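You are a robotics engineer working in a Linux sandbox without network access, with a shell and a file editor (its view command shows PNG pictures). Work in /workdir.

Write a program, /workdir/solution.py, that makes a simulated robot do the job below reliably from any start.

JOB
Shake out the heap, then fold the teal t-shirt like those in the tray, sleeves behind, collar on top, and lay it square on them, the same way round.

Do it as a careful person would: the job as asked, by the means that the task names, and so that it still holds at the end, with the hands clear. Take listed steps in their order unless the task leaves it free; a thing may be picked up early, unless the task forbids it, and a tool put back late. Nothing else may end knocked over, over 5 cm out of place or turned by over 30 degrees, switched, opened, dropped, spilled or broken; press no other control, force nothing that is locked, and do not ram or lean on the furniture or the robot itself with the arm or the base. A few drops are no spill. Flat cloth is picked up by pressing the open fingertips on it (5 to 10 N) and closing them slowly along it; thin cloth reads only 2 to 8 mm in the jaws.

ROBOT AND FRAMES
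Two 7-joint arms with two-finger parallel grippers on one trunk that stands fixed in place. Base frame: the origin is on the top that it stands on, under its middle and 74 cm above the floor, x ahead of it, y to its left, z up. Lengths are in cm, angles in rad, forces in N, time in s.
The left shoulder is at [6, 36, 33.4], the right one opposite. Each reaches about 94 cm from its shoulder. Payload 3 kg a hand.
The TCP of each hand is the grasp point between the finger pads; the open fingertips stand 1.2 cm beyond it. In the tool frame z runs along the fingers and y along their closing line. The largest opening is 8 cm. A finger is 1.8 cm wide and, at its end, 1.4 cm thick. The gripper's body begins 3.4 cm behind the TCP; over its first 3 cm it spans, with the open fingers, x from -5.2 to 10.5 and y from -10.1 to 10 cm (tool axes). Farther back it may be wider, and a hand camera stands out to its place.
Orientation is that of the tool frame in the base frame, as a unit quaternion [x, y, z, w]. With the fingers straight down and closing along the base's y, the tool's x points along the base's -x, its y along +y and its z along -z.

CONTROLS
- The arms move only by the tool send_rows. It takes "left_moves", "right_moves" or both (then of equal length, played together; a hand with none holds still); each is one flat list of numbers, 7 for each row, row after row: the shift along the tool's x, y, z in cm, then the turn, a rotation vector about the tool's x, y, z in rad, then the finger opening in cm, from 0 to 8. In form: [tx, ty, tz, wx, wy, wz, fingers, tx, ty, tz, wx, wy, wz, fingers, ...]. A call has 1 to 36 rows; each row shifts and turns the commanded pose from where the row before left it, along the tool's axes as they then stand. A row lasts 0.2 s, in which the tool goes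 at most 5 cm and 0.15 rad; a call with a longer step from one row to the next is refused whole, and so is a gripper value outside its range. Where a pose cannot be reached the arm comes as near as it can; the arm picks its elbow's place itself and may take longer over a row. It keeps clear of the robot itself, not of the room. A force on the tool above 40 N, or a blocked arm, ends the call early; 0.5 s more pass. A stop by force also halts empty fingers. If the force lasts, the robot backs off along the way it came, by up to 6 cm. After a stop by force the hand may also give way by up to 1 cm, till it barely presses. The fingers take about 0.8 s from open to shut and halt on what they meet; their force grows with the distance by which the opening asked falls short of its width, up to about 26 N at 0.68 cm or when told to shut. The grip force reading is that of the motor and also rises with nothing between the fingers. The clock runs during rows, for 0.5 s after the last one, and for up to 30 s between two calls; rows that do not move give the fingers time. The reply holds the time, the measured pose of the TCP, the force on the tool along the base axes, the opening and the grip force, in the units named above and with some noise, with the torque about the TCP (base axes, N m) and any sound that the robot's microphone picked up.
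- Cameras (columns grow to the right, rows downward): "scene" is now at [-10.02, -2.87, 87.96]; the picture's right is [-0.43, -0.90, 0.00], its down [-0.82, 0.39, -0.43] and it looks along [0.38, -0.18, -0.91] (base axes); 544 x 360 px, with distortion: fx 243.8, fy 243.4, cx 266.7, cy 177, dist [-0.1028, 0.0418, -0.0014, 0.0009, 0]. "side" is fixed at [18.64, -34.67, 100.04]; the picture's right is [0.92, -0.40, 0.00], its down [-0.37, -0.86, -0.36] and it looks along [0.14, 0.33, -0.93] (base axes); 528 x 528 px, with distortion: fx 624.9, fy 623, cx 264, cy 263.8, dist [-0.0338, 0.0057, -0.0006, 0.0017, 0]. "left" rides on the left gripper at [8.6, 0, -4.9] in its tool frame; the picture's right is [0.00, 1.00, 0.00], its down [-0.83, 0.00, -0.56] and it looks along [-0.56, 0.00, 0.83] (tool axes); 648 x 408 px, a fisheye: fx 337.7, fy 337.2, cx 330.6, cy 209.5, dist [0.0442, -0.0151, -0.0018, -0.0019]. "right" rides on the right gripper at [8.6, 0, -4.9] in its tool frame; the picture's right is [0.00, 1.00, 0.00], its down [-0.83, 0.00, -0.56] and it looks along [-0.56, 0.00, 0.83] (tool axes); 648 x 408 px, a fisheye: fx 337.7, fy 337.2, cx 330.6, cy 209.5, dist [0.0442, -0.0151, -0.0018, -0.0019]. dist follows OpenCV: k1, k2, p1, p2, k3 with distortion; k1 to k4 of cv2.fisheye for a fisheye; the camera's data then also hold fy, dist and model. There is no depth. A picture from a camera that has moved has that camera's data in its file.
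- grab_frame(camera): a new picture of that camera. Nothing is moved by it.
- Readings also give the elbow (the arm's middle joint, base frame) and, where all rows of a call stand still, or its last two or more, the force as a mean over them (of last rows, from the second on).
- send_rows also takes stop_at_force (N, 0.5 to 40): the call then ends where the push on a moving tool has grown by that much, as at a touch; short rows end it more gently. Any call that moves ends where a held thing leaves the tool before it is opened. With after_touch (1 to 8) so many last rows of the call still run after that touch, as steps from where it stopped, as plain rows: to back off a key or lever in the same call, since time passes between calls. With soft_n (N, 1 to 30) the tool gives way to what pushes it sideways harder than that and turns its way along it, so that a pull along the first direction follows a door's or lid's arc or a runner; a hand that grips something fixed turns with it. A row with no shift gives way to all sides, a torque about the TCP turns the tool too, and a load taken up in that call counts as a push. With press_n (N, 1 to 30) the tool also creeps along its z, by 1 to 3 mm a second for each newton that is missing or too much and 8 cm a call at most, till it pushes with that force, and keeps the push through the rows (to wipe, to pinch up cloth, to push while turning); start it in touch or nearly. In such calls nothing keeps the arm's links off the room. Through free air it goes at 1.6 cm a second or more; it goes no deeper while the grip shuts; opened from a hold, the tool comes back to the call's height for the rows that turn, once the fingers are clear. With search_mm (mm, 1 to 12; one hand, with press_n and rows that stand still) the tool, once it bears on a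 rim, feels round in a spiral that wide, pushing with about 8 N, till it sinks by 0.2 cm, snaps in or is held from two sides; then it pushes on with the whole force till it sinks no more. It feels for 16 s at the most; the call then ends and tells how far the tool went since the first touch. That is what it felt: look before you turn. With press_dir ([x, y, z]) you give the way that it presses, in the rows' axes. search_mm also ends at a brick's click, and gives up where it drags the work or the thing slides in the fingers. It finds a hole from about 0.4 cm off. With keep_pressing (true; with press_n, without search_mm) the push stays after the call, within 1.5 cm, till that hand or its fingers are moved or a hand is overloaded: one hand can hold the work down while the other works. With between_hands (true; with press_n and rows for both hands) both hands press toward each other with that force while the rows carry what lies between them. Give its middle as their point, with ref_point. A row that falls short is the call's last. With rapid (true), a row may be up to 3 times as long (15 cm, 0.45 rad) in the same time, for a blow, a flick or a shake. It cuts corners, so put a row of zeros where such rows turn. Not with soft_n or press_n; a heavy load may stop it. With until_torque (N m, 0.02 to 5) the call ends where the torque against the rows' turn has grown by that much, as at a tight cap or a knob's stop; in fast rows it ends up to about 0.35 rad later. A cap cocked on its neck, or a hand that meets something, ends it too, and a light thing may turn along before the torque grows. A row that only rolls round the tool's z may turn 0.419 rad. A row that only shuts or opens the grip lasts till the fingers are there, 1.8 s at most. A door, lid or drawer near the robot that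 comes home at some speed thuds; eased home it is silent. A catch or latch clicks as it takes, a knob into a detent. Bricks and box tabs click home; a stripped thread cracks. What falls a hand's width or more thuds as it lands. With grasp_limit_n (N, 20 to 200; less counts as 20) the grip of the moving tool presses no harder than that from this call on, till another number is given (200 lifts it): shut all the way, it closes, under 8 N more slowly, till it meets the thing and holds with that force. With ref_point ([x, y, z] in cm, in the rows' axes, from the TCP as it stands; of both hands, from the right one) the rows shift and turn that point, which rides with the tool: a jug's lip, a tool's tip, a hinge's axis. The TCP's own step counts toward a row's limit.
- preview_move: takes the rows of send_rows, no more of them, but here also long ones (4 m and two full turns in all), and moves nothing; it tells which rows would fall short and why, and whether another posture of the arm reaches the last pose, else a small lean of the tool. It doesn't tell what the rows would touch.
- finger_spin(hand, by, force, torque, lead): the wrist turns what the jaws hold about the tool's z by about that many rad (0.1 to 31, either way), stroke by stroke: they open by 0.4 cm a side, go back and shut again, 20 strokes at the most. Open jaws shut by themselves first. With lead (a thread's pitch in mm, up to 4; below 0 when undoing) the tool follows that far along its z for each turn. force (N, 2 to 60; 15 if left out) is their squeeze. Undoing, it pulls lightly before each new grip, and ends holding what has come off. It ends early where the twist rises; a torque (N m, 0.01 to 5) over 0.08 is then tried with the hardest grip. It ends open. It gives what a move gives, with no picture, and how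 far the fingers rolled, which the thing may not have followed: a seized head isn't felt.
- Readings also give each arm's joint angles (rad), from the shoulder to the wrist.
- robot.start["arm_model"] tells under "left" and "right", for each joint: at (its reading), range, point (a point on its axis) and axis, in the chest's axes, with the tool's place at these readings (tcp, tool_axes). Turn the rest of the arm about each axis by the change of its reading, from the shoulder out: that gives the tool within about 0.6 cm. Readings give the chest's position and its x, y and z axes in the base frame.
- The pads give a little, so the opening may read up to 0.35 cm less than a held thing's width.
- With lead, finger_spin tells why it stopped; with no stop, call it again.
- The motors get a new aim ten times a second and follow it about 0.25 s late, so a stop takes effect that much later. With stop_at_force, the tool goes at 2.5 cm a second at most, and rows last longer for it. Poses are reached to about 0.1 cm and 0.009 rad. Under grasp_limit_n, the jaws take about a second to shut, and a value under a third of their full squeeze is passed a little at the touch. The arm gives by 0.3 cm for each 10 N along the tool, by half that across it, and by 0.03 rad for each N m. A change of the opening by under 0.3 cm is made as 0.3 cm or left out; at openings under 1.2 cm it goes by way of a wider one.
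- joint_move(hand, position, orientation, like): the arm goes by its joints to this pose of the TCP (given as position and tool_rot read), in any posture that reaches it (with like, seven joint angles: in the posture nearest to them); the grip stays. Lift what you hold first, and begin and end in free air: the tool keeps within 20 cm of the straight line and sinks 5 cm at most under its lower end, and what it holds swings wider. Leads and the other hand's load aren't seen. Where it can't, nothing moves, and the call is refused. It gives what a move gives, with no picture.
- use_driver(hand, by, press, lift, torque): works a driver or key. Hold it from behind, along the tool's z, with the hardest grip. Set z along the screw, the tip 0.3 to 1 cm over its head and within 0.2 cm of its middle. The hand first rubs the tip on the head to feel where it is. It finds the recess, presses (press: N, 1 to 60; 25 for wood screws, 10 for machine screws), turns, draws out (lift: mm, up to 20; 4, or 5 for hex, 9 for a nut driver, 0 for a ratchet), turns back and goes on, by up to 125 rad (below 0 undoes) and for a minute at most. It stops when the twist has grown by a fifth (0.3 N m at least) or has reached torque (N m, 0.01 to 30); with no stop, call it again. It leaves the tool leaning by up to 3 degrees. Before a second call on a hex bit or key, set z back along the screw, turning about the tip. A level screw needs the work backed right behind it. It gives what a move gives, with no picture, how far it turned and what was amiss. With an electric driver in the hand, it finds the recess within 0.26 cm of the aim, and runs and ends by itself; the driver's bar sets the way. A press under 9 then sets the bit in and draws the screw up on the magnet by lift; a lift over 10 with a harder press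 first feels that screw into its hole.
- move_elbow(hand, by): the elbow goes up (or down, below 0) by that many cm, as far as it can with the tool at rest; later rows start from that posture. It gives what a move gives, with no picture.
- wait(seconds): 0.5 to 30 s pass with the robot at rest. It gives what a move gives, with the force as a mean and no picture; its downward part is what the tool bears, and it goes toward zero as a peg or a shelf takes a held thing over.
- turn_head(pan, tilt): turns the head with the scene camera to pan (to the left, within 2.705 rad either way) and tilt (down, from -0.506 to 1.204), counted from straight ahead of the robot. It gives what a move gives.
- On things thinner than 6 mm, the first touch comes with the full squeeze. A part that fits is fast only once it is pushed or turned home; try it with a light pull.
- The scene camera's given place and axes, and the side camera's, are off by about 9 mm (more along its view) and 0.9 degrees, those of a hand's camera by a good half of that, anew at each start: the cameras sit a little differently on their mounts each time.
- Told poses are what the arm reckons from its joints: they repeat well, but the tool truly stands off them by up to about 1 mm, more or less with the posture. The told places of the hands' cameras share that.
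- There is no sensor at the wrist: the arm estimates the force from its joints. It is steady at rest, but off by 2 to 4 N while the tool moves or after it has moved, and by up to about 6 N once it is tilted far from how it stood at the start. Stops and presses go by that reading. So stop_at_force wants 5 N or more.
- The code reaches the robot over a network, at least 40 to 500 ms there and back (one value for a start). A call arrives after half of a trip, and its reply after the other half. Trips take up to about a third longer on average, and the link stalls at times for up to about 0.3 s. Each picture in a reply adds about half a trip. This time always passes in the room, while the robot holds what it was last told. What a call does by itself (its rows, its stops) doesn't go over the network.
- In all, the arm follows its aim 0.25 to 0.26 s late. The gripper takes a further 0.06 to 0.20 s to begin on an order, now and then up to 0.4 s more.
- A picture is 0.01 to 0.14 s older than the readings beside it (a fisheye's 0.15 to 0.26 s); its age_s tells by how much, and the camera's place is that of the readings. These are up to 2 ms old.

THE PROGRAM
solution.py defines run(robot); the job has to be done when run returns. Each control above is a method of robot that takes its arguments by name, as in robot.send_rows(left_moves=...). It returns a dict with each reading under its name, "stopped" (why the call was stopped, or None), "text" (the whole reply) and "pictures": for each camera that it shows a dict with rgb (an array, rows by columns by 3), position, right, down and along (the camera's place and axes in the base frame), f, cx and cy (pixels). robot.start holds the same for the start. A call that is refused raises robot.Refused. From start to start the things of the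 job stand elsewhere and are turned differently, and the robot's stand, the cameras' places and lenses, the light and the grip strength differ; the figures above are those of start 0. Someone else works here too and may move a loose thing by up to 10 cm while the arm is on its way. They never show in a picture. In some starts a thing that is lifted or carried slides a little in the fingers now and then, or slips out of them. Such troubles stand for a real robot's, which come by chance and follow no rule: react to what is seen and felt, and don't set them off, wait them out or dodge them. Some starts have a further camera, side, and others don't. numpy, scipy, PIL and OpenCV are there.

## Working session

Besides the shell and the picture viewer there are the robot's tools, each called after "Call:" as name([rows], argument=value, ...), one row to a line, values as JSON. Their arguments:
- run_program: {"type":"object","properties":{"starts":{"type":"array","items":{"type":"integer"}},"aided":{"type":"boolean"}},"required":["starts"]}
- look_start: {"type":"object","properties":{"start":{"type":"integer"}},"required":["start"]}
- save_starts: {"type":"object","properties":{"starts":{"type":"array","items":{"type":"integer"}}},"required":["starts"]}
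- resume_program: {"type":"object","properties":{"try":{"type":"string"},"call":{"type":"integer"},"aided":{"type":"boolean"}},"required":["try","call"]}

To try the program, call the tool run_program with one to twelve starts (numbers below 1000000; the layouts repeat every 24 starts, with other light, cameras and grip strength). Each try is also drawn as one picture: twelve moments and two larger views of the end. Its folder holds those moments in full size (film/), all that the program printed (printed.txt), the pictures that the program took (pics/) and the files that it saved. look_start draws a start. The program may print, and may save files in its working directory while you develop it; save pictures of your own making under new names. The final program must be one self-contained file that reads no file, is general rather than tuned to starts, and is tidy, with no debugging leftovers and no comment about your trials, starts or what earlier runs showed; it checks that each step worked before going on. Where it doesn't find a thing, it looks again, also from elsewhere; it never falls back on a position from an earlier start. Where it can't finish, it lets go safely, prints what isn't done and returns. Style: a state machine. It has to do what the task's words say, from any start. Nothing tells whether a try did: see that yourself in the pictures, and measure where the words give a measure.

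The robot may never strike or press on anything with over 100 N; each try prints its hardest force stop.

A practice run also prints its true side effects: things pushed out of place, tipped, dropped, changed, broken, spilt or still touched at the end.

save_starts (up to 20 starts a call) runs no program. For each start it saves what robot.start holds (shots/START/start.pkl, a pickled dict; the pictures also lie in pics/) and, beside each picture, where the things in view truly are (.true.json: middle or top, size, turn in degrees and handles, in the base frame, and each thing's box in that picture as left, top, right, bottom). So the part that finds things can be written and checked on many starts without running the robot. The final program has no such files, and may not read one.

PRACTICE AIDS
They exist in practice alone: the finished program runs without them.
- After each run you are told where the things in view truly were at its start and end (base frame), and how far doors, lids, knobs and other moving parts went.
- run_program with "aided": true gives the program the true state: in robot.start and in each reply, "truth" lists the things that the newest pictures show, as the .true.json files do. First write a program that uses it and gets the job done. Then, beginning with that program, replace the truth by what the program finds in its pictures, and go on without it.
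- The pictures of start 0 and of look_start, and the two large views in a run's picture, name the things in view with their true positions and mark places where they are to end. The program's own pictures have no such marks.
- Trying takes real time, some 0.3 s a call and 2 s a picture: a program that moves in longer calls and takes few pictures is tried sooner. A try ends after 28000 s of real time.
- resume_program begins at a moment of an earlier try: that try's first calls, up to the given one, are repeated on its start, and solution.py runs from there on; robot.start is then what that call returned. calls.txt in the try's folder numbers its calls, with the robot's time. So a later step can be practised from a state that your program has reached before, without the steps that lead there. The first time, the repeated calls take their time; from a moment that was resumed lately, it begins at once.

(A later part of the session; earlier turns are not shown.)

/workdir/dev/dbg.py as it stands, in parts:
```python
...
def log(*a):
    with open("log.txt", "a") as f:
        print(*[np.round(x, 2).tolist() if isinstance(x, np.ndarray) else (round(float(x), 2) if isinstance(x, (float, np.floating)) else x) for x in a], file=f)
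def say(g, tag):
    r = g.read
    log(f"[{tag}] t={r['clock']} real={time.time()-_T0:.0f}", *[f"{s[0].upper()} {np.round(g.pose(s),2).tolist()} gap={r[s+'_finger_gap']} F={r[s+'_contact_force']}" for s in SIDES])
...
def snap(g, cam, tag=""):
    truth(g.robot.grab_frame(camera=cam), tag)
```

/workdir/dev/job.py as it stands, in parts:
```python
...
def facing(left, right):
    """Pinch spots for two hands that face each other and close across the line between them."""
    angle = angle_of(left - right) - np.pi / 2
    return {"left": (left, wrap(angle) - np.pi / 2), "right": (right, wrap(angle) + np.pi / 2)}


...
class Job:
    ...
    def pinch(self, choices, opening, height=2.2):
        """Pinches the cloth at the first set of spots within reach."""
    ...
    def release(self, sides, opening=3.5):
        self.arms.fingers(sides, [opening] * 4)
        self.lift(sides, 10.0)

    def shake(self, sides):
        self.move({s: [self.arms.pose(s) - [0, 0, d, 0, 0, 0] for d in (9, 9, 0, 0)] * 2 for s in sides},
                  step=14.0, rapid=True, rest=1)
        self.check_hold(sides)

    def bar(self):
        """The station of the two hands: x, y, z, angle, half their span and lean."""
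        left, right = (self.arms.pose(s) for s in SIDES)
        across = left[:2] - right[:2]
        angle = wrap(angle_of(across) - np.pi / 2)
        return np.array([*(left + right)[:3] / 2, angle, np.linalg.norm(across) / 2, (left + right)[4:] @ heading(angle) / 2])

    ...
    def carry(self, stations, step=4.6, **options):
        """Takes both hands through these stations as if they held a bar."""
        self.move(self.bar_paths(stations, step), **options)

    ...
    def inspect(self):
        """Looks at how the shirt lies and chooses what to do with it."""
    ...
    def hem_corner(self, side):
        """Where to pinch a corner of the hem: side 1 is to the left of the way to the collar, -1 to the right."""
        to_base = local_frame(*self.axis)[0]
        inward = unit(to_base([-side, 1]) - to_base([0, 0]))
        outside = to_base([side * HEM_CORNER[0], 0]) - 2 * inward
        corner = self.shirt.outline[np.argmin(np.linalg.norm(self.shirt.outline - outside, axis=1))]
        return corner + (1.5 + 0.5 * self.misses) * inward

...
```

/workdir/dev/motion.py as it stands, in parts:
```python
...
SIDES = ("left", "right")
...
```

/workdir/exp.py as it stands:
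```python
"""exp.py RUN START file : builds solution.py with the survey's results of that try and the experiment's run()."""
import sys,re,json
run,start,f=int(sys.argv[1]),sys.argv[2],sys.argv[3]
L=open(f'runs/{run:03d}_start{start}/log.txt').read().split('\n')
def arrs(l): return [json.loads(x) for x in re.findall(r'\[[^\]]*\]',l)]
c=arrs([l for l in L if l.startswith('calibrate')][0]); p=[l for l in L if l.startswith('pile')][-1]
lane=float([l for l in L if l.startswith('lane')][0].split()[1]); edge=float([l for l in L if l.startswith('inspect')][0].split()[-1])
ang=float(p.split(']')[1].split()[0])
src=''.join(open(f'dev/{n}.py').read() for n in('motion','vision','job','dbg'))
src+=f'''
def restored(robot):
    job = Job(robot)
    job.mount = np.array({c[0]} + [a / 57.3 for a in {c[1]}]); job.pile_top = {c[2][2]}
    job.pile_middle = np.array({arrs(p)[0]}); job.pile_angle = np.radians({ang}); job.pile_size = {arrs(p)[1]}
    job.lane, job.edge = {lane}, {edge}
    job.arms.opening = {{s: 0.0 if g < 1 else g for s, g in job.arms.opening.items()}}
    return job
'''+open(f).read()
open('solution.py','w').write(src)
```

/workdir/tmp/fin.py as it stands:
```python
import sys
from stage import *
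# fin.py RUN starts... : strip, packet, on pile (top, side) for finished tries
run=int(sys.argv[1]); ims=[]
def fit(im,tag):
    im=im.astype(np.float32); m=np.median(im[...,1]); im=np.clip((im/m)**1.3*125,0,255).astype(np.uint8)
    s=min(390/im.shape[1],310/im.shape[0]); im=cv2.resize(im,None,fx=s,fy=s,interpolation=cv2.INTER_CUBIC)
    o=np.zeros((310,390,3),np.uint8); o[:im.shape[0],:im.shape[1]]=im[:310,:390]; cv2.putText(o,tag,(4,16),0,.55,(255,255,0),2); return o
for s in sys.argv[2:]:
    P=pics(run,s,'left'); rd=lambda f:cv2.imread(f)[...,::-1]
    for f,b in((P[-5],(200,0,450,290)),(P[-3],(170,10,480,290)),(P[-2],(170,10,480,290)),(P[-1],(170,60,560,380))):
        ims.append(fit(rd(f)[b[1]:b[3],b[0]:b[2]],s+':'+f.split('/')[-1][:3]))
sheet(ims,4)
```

View /workdir/tmp/o.png

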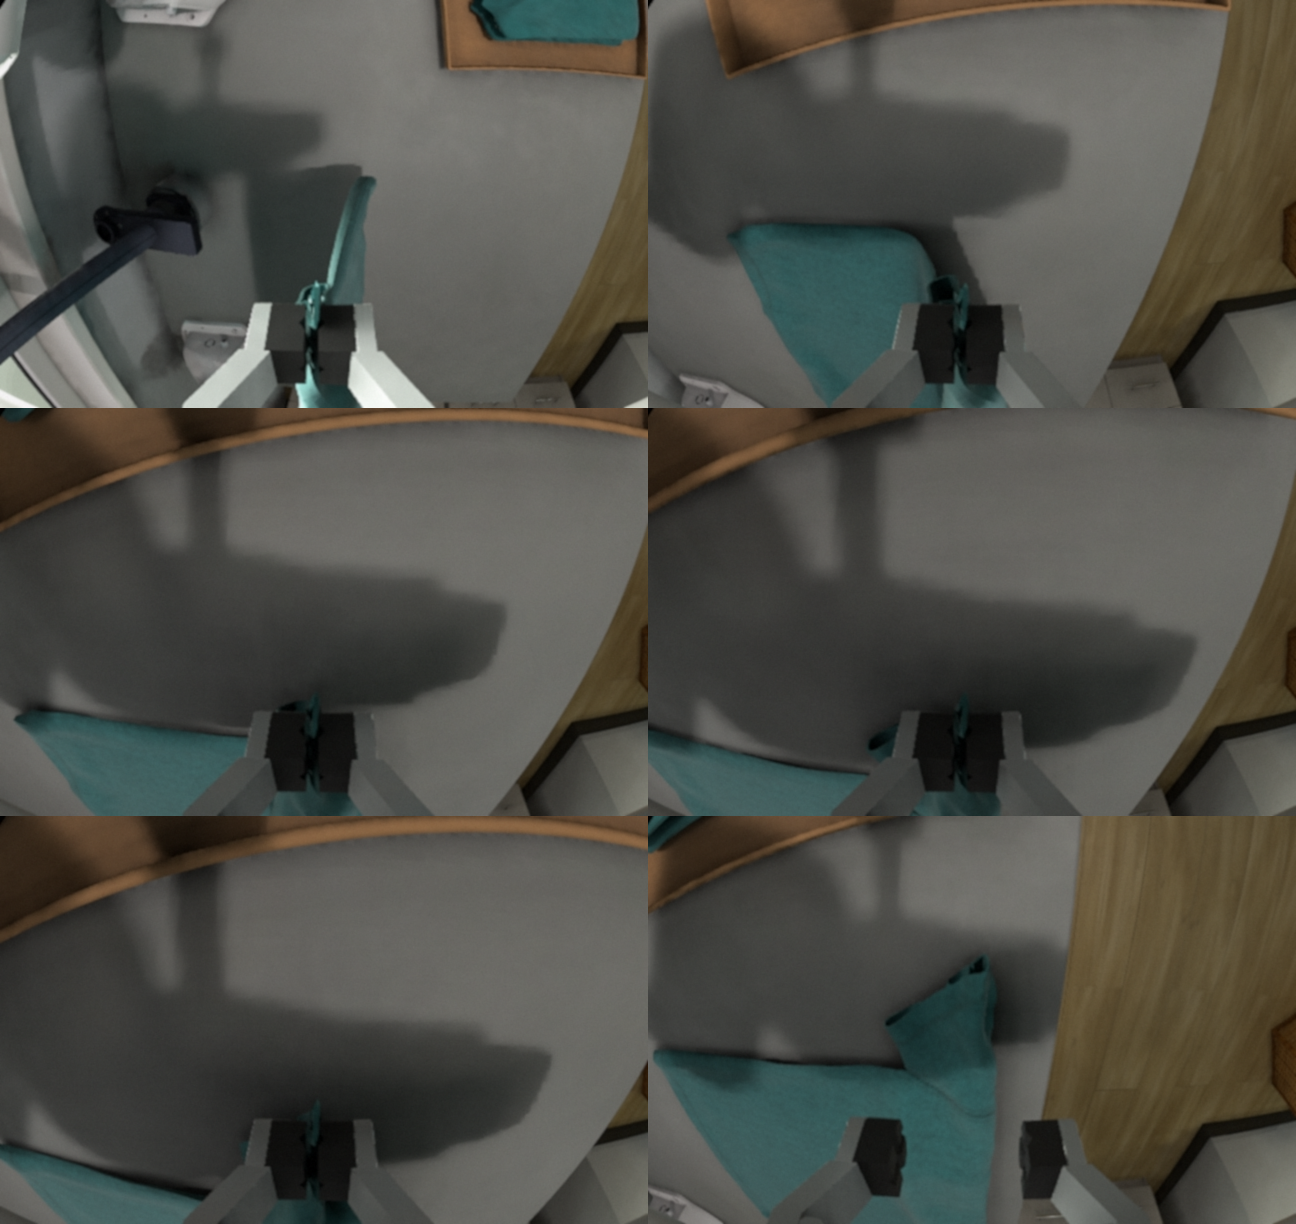

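```bash
cd /workdir && cat > ex/d2.py <<'EOF'
def run(robot):
    job = restored(robot); A = job.arms
    half = job.bar()[4]; lane = job.bar()[1]
    def st(x, z): return (x, lane, z, 0, half, 0)
    def go(track, rest=1, step=4.6, tag=True):
        job.carry([st(*p) for p in track], step, rest=rest)
        if tag: snap(A, "left", str(track[-1]))
    go([(33, 37)], 3, tag=False)
    go([(63, 14.5), (62, 9), (58.5, 3)])
    go([(56, 20), (50, 43)], tag=False); job.shake(SIDES); log("V2")
    go([(33, 37)], 3, tag=False)
    go([(63, 14.5)], 2); go([(62, 9)]); go([(58.5, 3)])
    job.release(SIDES); snap(A, "left")
    job.grips = None
    state = job.inspect
    for _ in range(3):
        say(A, "STATE " + state.__name__)
        state = state()
        if state not in (job.inspect, job.draw_flat): break
    log("next", state.__name__)
EOF
python3 exp.py 28 15 ex/d2.py
```

```text
(no output)
```

Call:
resume_program(try="028_start15", call=56, aided=true)

```text
start 15: the program ran to its end; ended at 151 s after 27 calls; force stops 0; side effects: none; picture: runs/032_start15/film.png
truly, at the start (base frame, cm): teal t-shirt middle [30.5, -32.7, 3.2], its own corners (two of the hem, then the upper outer ends) [[38.1, -30.5, 0.1], [31.3, -32.9, 0.1], [23.5, -24.2, 0.1], [37.6, -38.9, 0.1]], the middle of its top edge [21.8, -32.3, 0.5], 21% lying open
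truly, at the end (base frame, cm): teal t-shirt middle [40.7, -7.5, 0.7], its own corners (two of the hem, then the upper outer ends) [[23.8, -23.5, 0.2], [24.5, 8.7, 0.8], [44.3, 15.5, 0.8], [43.5, -32.4, 0.6]], the middle of its top edge [52.1, -7.8, 0.2], 66% lying open
```

```bash
cd /workdir && cat runs/032_start15/log.txt
```

```text
  TRUTH (58.5, 3) {'centre': [55.8, -7.2, 0.9], 'top_z': 3.2, 'own_corners': [[37.9, -23.0, 0.2], [39.1, 9.1, 0.2], [58.5, 15.9, 1.5], [58.6, -32.3, 2.0]], 'neck': [67.6, -7.5, 0.2], 'lies_open': 0.67}
V2
  TRUTH (63, 14.5) {'centre': [57.3, -7.3, 5.8], 'top_z': 14.6, 'own_corners': [[39.1, -23.0, 0.2], [40.2, 9.1, 0.2], [63.1, 15.7, 13.0], [63.0, -32.3, 13.4]], 'neck': [65.2, -7.5, 3.9], 'lies_open': 0.6}
  TRUTH (62, 9) {'centre': [57.2, -7.3, 2.6], 'top_z': 9.2, 'own_corners': [[39.0, -23.0, 0.2], [40.2, 9.1, 0.2], [62.0, 15.7, 7.6], [62.1, -32.3, 8.1]], 'neck': [67.0, -7.5, 0.2], 'lies_open': 0.62}
  TRUTH (58.5, 3) {'centre': [56.3, -7.3, 0.9], 'top_z': 3.3, 'own_corners': [[39.0, -23.0, 0.2], [40.2, 9.1, 0.2], [58.6, 15.8, 1.5], [58.5, -32.3, 2.1]], 'neck': [67.6, -7.6, 0.2], 'lies_open': 0.64}
  TRUTH  {'centre': [56.4, -7.2, 0.7], 'top_z': 2.8, 'own_corners': [[39.0, -23.0, 0.2], [40.2, 9.1, 0.2], [59.1, 15.8, 0.8], [58.5, -32.2, 0.7]], 'neck': [67.7, -7.5, 0.2], 'lies_open': 0.66}
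[STATE inspect] t=128.0 real=260 L [58.49, 15.86, 12.98, -1.57, 0.0, -0.0] gap=3.48 F=[-0.4, 0.9, -0.6] R [58.46, -31.07, 13.0, 1.57, -0.0, 0.0] gap=3.51 F=[0.4, 0.1, -2.1]
  TRUTH  {'centre': [56.4, -7.2, 0.7], 'top_z': 2.8, 'own_corners': [[39.0, -23.0, 0.2], [40.2, 9.1, 0.2], [59.1, 15.8, 0.8], [58.5, -32.2, 0.7]], 'neck': [67.7, -7.5, 0.2], 'lies_open': 0.66}
inspect area 960.72 cut False hem [39.23, -6.26] -2.84 0.32 neck 1.1 40.78 9.74 motif 0.0 edge 67.8
[STATE draw_flat] t=132.6 real=265 L [46.54, -6.63, 52.71, 0.0, -0.32, 0.0] gap=8.0 F=[-2.1, 0.7, -0.1] R [43.97, -47.89, 28.0, 0.6, 0.0, -0.0] gap=7.97 F=[2.1, 0.7, -1.0]
[pinched] t=140.6 real=285 L [41.47, 7.43, 1.52, -1.61, 0.0, -0.0] gap=0.23 F=[1.0, 1.6, 6.5] R [40.49, -21.07, 1.53, 1.52, 0.01, 0.0] gap=0.35 F=[1.9, 0.0, 6.4]
[STATE inspect] t=146.6 real=318 L [25.99, 7.11, 12.71, -1.57, -0.01, 0.0] gap=3.02 F=[-0.5, 1.0, -0.3] R [27.58, -20.31, 12.61, 1.57, -0.26, -0.05] gap=3.04 F=[-1.2, -0.2, -1.1]
  TRUTH  {'centre': [40.7, -7.5, 0.7], 'top_z': 2.7, 'own_corners': [[23.8, -23.5, 0.2], [24.5, 8.7, 0.8], [44.3, 15.5, 0.8], [43.5, -32.4, 0.6]], 'neck': [52.1, -7.8, 0.2], 'lies_open': 0.66}
inspect area 949.88 cut False hem [24.03, -6.7] -2.66 0.34 neck 12.93 24.34 0.55 motif 0.0 edge 68.0
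next take_sleeves
```

```bash
cd /workdir && cat > ex/d3.py <<'EOF'
def run(robot):
    job = restored(robot); A = job.arms
    half = job.bar()[4]; lane = job.bar()[1]
    def st(x, z): return (x, lane, z, 0, half, 0)
    def go(track, rest=1, step=4.6, tag=True):
        job.carry([st(*p) for p in track], step, rest=rest)
        if tag: snap(A, "left", str(track[-1]))
    go([(27, 37)], 3, tag=False)
    go([(53, 14.5), (52.5, 9), (50, 2.6)]); go([(54, 2.4)], step=2.5); go([(58, 2.4)], step=2.5); go([(62, 2.4)], step=2.5)
    go([(56, 20), (50, 43)], tag=False); job.shake(SIDES); log("V7")
    go([(33, 37)], 3, tag=False)
    go([(63, 14.5), (62.5, 9), (60, 3)])
    job.release(SIDES); snap(A, "left")
    job.grips = None
    job.inspect()
    job.pinch([facing(job.hem_corner(1), job.hem_corner(-1))], 3.0)
    x, y, _, angle, half, _ = job.bar(); lane = y
    go([(x + 5, 12), (x + 9, 24)])
    go([(job.near + 10, 12), (job.near + 3, 3), (job.near + 1.3, 2.8)], step=3.5)
    job.release(SIDES, 3.0)
    log("next", job.inspect().__name__)
EOF
python3 exp.py 28 15 ex/d3.py
```

```text
(no output)
```

Call:
resume_program(try="028_start15", call=56, aided=true)

```text
start 15: the program ran to its end; ended at 159 s after 32 calls; force stops 0; side effects: none; picture: runs/033_start15/film.png
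truly, at the start (base frame, cm): teal t-shirt middle [30.5, -32.7, 3.2], its own corners (two of the hem, then the upper outer ends) [[38.1, -30.5, 0.1], [31.3, -32.9, 0.1], [23.5, -24.2, 0.1], [37.6, -38.9, 0.1]], the middle of its top edge [21.8, -32.3, 0.5], 21% lying open
truly, at the end (base frame, cm): teal t-shirt middle [46.4, -7.4, 0.4], its own corners (two of the hem, then the upper outer ends) [[24.2, -23.0, 0.5], [24.7, 9.1, 0.5], [56.7, 15.7, 0.4], [55.5, -31.9, 0.3]], the middle of its top edge [66.2, -7.7, 0.2], 96% lying open
```

```bash
cd /workdir && cat runs/033_start15/log.txt; ls runs/033_start15/pics | grep png
```

```text
  TRUTH (50, 2.6) {'centre': [46.7, -7.3, 1.0], 'top_z': 3.7, 'own_corners': [[29.6, -22.6, 0.2], [31.2, 8.4, 0.2], [50.1, 15.7, 1.1], [49.9, -32.3, 1.5]], 'neck': [57.6, -7.4, 0.2], 'lies_open': 0.62}
  TRUTH (54, 2.4) {'centre': [48.0, -7.2, 1.0], 'top_z': 4.1, 'own_corners': [[29.6, -22.6, 0.2], [31.2, 8.4, 0.2], [54.1, 15.7, 0.9], [54.1, -32.3, 1.5]], 'neck': [59.0, -6.8, 0.2], 'lies_open': 0.65}
  TRUTH (58, 2.4) {'centre': [49.5, -7.3, 1.0], 'top_z': 4.6, 'own_corners': [[29.6, -22.6, 0.2], [31.2, 8.4, 0.2], [58.0, 15.8, 0.8], [58.0, -32.3, 1.5]], 'neck': [59.4, -6.7, 0.2], 'lies_open': 0.69}
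  TRUTH (62, 2.4) {'centre': [52.1, -7.3, 0.9], 'top_z': 4.4, 'own_corners': [[30.5, -22.7, 0.2], [32.1, 8.8, 0.2], [62.1, 15.8, 0.9], [62.1, -32.4, 1.4]], 'neck': [62.8, -6.6, 0.2], 'lies_open': 0.75}
V7
  TRUTH (60, 3) {'centre': [56.2, -7.4, 0.9], 'top_z': 3.4, 'own_corners': [[37.4, -22.6, 0.2], [39.1, 9.0, 0.2], [60.0, 15.6, 1.4], [60.1, -32.4, 2.0]], 'neck': [68.1, -7.7, 0.2], 'lies_open': 0.67}
  TRUTH  {'centre': [56.1, -7.4, 0.8], 'top_z': 3.2, 'own_corners': [[37.4, -22.6, 0.2], [39.1, 9.0, 0.2], [60.0, 15.7, 0.8], [59.9, -32.5, 1.0]], 'neck': [68.1, -7.6, 0.2], 'lies_open': 0.68}
  TRUTH  {'centre': [56.1, -7.4, 0.8], 'top_z': 3.2, 'own_corners': [[37.4, -22.6, 0.2], [39.1, 9.0, 0.2], [60.0, 15.7, 0.8], [59.9, -32.5, 1.0]], 'neck': [68.1, -7.6, 0.2], 'lies_open': 0.68}
inspect area 998.92 cut False hem [38.12, -6.47] -3.18 0.34 neck 1.66 40.76 9.3 motif 0.0 edge 68.0
[pinched] t=144.4 real=213 L [40.43, 7.48, 1.49, -1.62, 0.01, 0.0] gap=0.29 F=[0.0, 0.5, 5.9] R [39.14, -21.02, 1.47, 1.51, 0.01, -0.0] gap=0.23 F=[1.0, -1.2, 3.7]
  TRUTH (np.float64(48.785), 24) {'centre': [55.0, -7.3, 6.5], 'top_z': 23.9, 'own_corners': [[48.9, -22.9, 22.2], [48.8, 8.7, 22.4], [58.6, 15.4, 0.5], [57.5, -31.8, 0.7]], 'neck': [67.7, -7.8, 0.2], 'lies_open': 0.46}
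  TRUTH (np.float64(26.3), 2.8) {'centre': [46.4, -7.4, 0.5], 'top_z': 3.1, 'own_corners': [[26.2, -23.0, 1.4], [26.3, 8.7, 1.6], [56.7, 15.7, 0.4], [55.5, -31.9, 0.3]], 'neck': [66.2, -7.7, 0.2], 'lies_open': 0.95}
  TRUTH  {'centre': [46.4, -7.4, 0.4], 'top_z': 1.7, 'own_corners': [[24.2, -23.0, 0.5], [24.7, 9.1, 0.5], [56.7, 15.7, 0.4], [55.5, -31.9, 0.3]], 'neck': [66.2, -7.7, 0.2], 'lies_open': 0.96}
inspect area 1421.48 cut False hem [24.31, -6.51] -2.07 0.34 neck 0.39 40.97 0.47 motif 0.0 edge 68.0
next fold_left
077_left.png
079_left.png
082_left.png
084_left.png
091_left.png
094_left.png
098_left.png
104_left.png
106_left.png
112_left.png
```

```bash
cd /workdir && for s in $(seq 12 23); do echo "== $s"; grep -h "^pile\|^lane\|^side\|^half\|^measure\|^check" runs/028_start$s/log.txt | cut -c1-170; grep -h "^inspect" runs/028_start$s/log.txt | tail -1; done; for s in $(seq 0 11); do echo -n "$s: "; grep -h "^pile" runs/024_start$s/log.txt | cut -c1-40 | tr '\n' ' '; grep -h "^inspect" runs/024_start$s/log.txt | head -1 | grep -o "edge.*"; echo; done
```

```text
== 12
pile [47.85, 41.45] 12.28 [17.37, 21.42] 359.92 [2.79, 0.58]
lane -4.0
inspect area 1147.72 cut False hem [23.7, -3.31] -2.71 0.43 neck -13.06 33.35 0.66 motif 0.0 edge 67.6
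== 13
pile [46.47, 40.31] 3.21 [17.99, 21.96] 382.24 [2.88, 0.19]
lane -4.0
side 1 [23.53, 32.08]
half [0.34, -0.67] -1.44 0.56 11.38
side -1 [22.0, 32.85]
inspect area 1180.0 cut False hem [30.2, -4.8] 2.06 0.55 neck -4.76 -0.68 0.68 motif 19.8 edge 63.6
== 14
pile [51.04, 34.2] 7.19 [17.07, 20.96] 344.64 [2.74, 0.29]
lane -7.66
side 1 [22.91, 30.9]
half [-0.52, 0.53] -1.87 0.44 10.54
side -1 [22.56, 32.51]
measure [22.83, -9.27] -0.02 width 18.57 length 43.93 out 0.24
pile [51.23, 33.89] 7.12 [17.79, 21.8] 374.44 [2.79, 0.27]
measure [45.19, -10.5] 0.04 width 19.12 length 23.55 out 0.22
check [-10.66, -12.11] [9.63, 12.51] 430.84 20.16 [-0.82, 1.51] [-0.08, 2.8] [17.79, 21.8]
inspect area 1474.16 cut False hem [23.76, -8.2] -2.29 0.49 neck 0.53 41.15 0.51 motif 0.0 edge 67.6
== 15
pile [50.17, 35.63] 9.16 [17.66, 21.7] 370.32 [2.76, 0.36]
lane -6.58
inspect area 1065.88 cut False hem [59.49, -3.37] -164.34 1.65 neck -1.82 28.13 0.69 motif 0.0 edge 68.0
== 16
pile [49.08, 34.95] -2.12 [18.03, 22.19] 385.68 [2.94, -0.19]
lane -5.97
side 1 [23.71, 31.57]
half [0.23, -0.02] -0.88 0.5 10.27
side -1 [22.81, 32.3]
measure [22.95, -6.87] -0.04 width 19.92 length 43.81 out 0.46
measure [23.0, -6.95] -0.04 width 19.96 length 43.92 out 0.42
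pile [49.92, 34.95] -2.17 [18.03, 22.12] 385.04 [2.91, -0.21]
measure [43.96, -8.56] 0.04 width 20.77 length 23.7 out 0.19
check [-10.96, -12.84] [10.5, 11.96] 471.0 19.76 [0.72, -0.58] [-0.1, 2.92] [18.03, 22.12]
inspect area 1496.28 cut False hem [23.52, -6.17] -2.09 0.45 neck 0.35 41.86 0.38 motif 0.0 edge 67.8
== 17
pile [46.74, 35.53] 8.4 [18.27, 22.53] 397.16 [2.95, 0.33]
lane -6.55
side 1 [23.52, 30.86]
half [-0.18, 0.49] -3.48 0.58 11.99
side -1 [21.96, 32.92]
measure [22.85, -6.88] -0.05 width 21.05 length 44.55 out 0.27
pile [46.95, 35.82] 8.14 [18.22, 22.39] 393.4 [2.85, 0.33]
measure [43.49, -8.19] -0.09 width 21.91 length 22.95 out 0.94
check [-11.18, -11.33] [10.92, 12.26] 468.0 20.0 [0.15, 1.32] [-0.08, 2.86] [18.22, 22.39]
inspect area 1510.8 cut False hem [23.83, -6.77] -3.34 0.52 neck 1.38 41.95 0.42 motif 0.0 edge 68.4
== 18
pile [49.58, 39.31] 9.93 [17.05, 20.94] 345.12 [2.71, 0.41]
lane -4.0
side 1 [22.98, 31.59]
half [-0.65, 0.66] -2.65 0.46 10.9
side -1 [22.4, 32.49]
measure [23.5, -3.92] -0.06 width 18.6 length 43.83 out 0.36
pile [49.15, 39.57] 9.51 [17.7, 21.75] 371.44 [2.88, 0.37]
measure [45.61, -6.57] 0.0 width 19.43 length 23.09 out 0.32
check [-9.06, -11.56] [10.45, 12.46] 418.24 19.8 [0.45, 1.65] [-0.11, 2.9] [17.7, 21.75]
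inspect area 1468.12 cut False hem [24.11, -4.52] -2.59 0.4 neck 1.25 41.32 0.48 motif 0.0 edge 67.8
== 19
pile [50.28, 33.81] 4.12 [18.17, 22.21] 389.32 [2.9, 0.12]
lane -7.49
side 1 [23.13, 30.91]
half [-0.27, 0.24] -2.59 0.44 11.16
side -1 [22.24, 32.55]
measure [22.61, -8.3] -0.01 width 20.58 length 44.19 out 0.72
inspect area 1481.92 cut False hem [23.87, -7.99] -0.64 0.4 neck 1.34 41.47 0.37 motif 0.0 edge 68.2
== 20
pile [38.55, 40.4] 5.79 [17.7, 21.76] 371.64 [2.81, 0.21]
lane -4.0
inspect area 1260.84 cut False hem [19.82, -4.77] -2.13 0.36 neck -4.8 35.0 0.68 motif 0.0 edge 57.8
== 21
pile [42.46, 39.08] -7.07 [17.66, 21.44] 364.6 [2.64, -0.33]
lane -4.0
inspect area 1317.92 cut False hem [20.0, -4.41] -1.13 0.46 neck 2.37 36.04 0.54 motif 0.0 edge 63.0
== 22
pile [50.11, 35.28] -2.52 [17.67, 21.71] 369.92 [2.81, -0.2]
lane -5.72
side 1 [23.7, 32.4]
half [0.04, 0.85] -1.74 0.46 10.03
side -1 [22.42, 32.35]
measure [23.47, -6.75] -0.04 width 18.62 length 43.98 out 0.42
measure [23.53, -6.74] -0.04 width 18.6 length 44.02 out 0.43
pile [49.84, 35.22] -2.36 [17.77, 21.8] 372.84 [2.78, -0.18]
measure [45.54, -8.03] -0.01 width 19.79 length 22.3 out 0.3
check [-10.39, -11.15] [9.49, 12.45] 415.08 19.8 [0.18, 1.74] [-0.07, 2.79] [17.77, 21.8]
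inspect area 1500.24 cut False hem [23.75, -6.81] -2.02 0.44 neck 0.39 41.91 0.42 motif 0.0 edge 67.8
== 23
pile [42.77, 39.37] 14.04 [17.47, 21.18] 357.6 [2.72, 0.78]
lane -4.0
side 1 [22.45, 31.29]
half [-0.48, 0.43] -1.0 0.42 9.46
side -1 [22.61, 31.28]
measure [18.6, -5.91] 0.0 width 18.64 length 43.77 out 0.22
measure [18.6, -5.87] 0.0 width 18.64 length 43.76 out 0.25
inspect area 999.48 cut False hem [46.67, 13.7] -76.98 0.92 neck -0.84 38.47 1.03 motif 19.12 edge 62.8
0: pile [41.47, 39.06] -12.83 [17.15, 20.7] 
1: pile [44.8, 38.89] 14.53 [17.54, 21.44]  pile [44.55, 39.14] 14.53 [17.71, 21.7]  
2: pile [47.4, 35.8] -4.87 [17.9, 22.05] 38 
3: pile [43.01, 38.43] -12.4 [17.3, 20.94]  
4: pile [50.37, 40.92] 1.61 [17.55, 21.57]  
5: pile [41.59, 39.52] 3.29 [17.08, 20.72]  
6: pile [47.45, 36.45] 5.4 [17.75, 21.9] 37 
7: pile [47.9, 33.93] 19.15 [17.83, 21.86]  
8: pile [43.76, 38.99] 1.02 [17.29, 20.93]  
9: pile [41.62, 39.08] 10.17 [17.15, 20.82] pile [41.5, 39.03] 10.46 [17.71, 21.75]  
10: pile [44.34, 39.96] 7.05 [17.58, 21.41]  pile [43.93, 40.43] 7.44 [17.52, 21.5] 3 
11: pile [48.19, 33.38] -6.86 [17.61, 21.58] 
```

```bash
cd /workdir/tmp && python3 fin.py 28 14 16 17 18 22
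```

```text
(no output)
```

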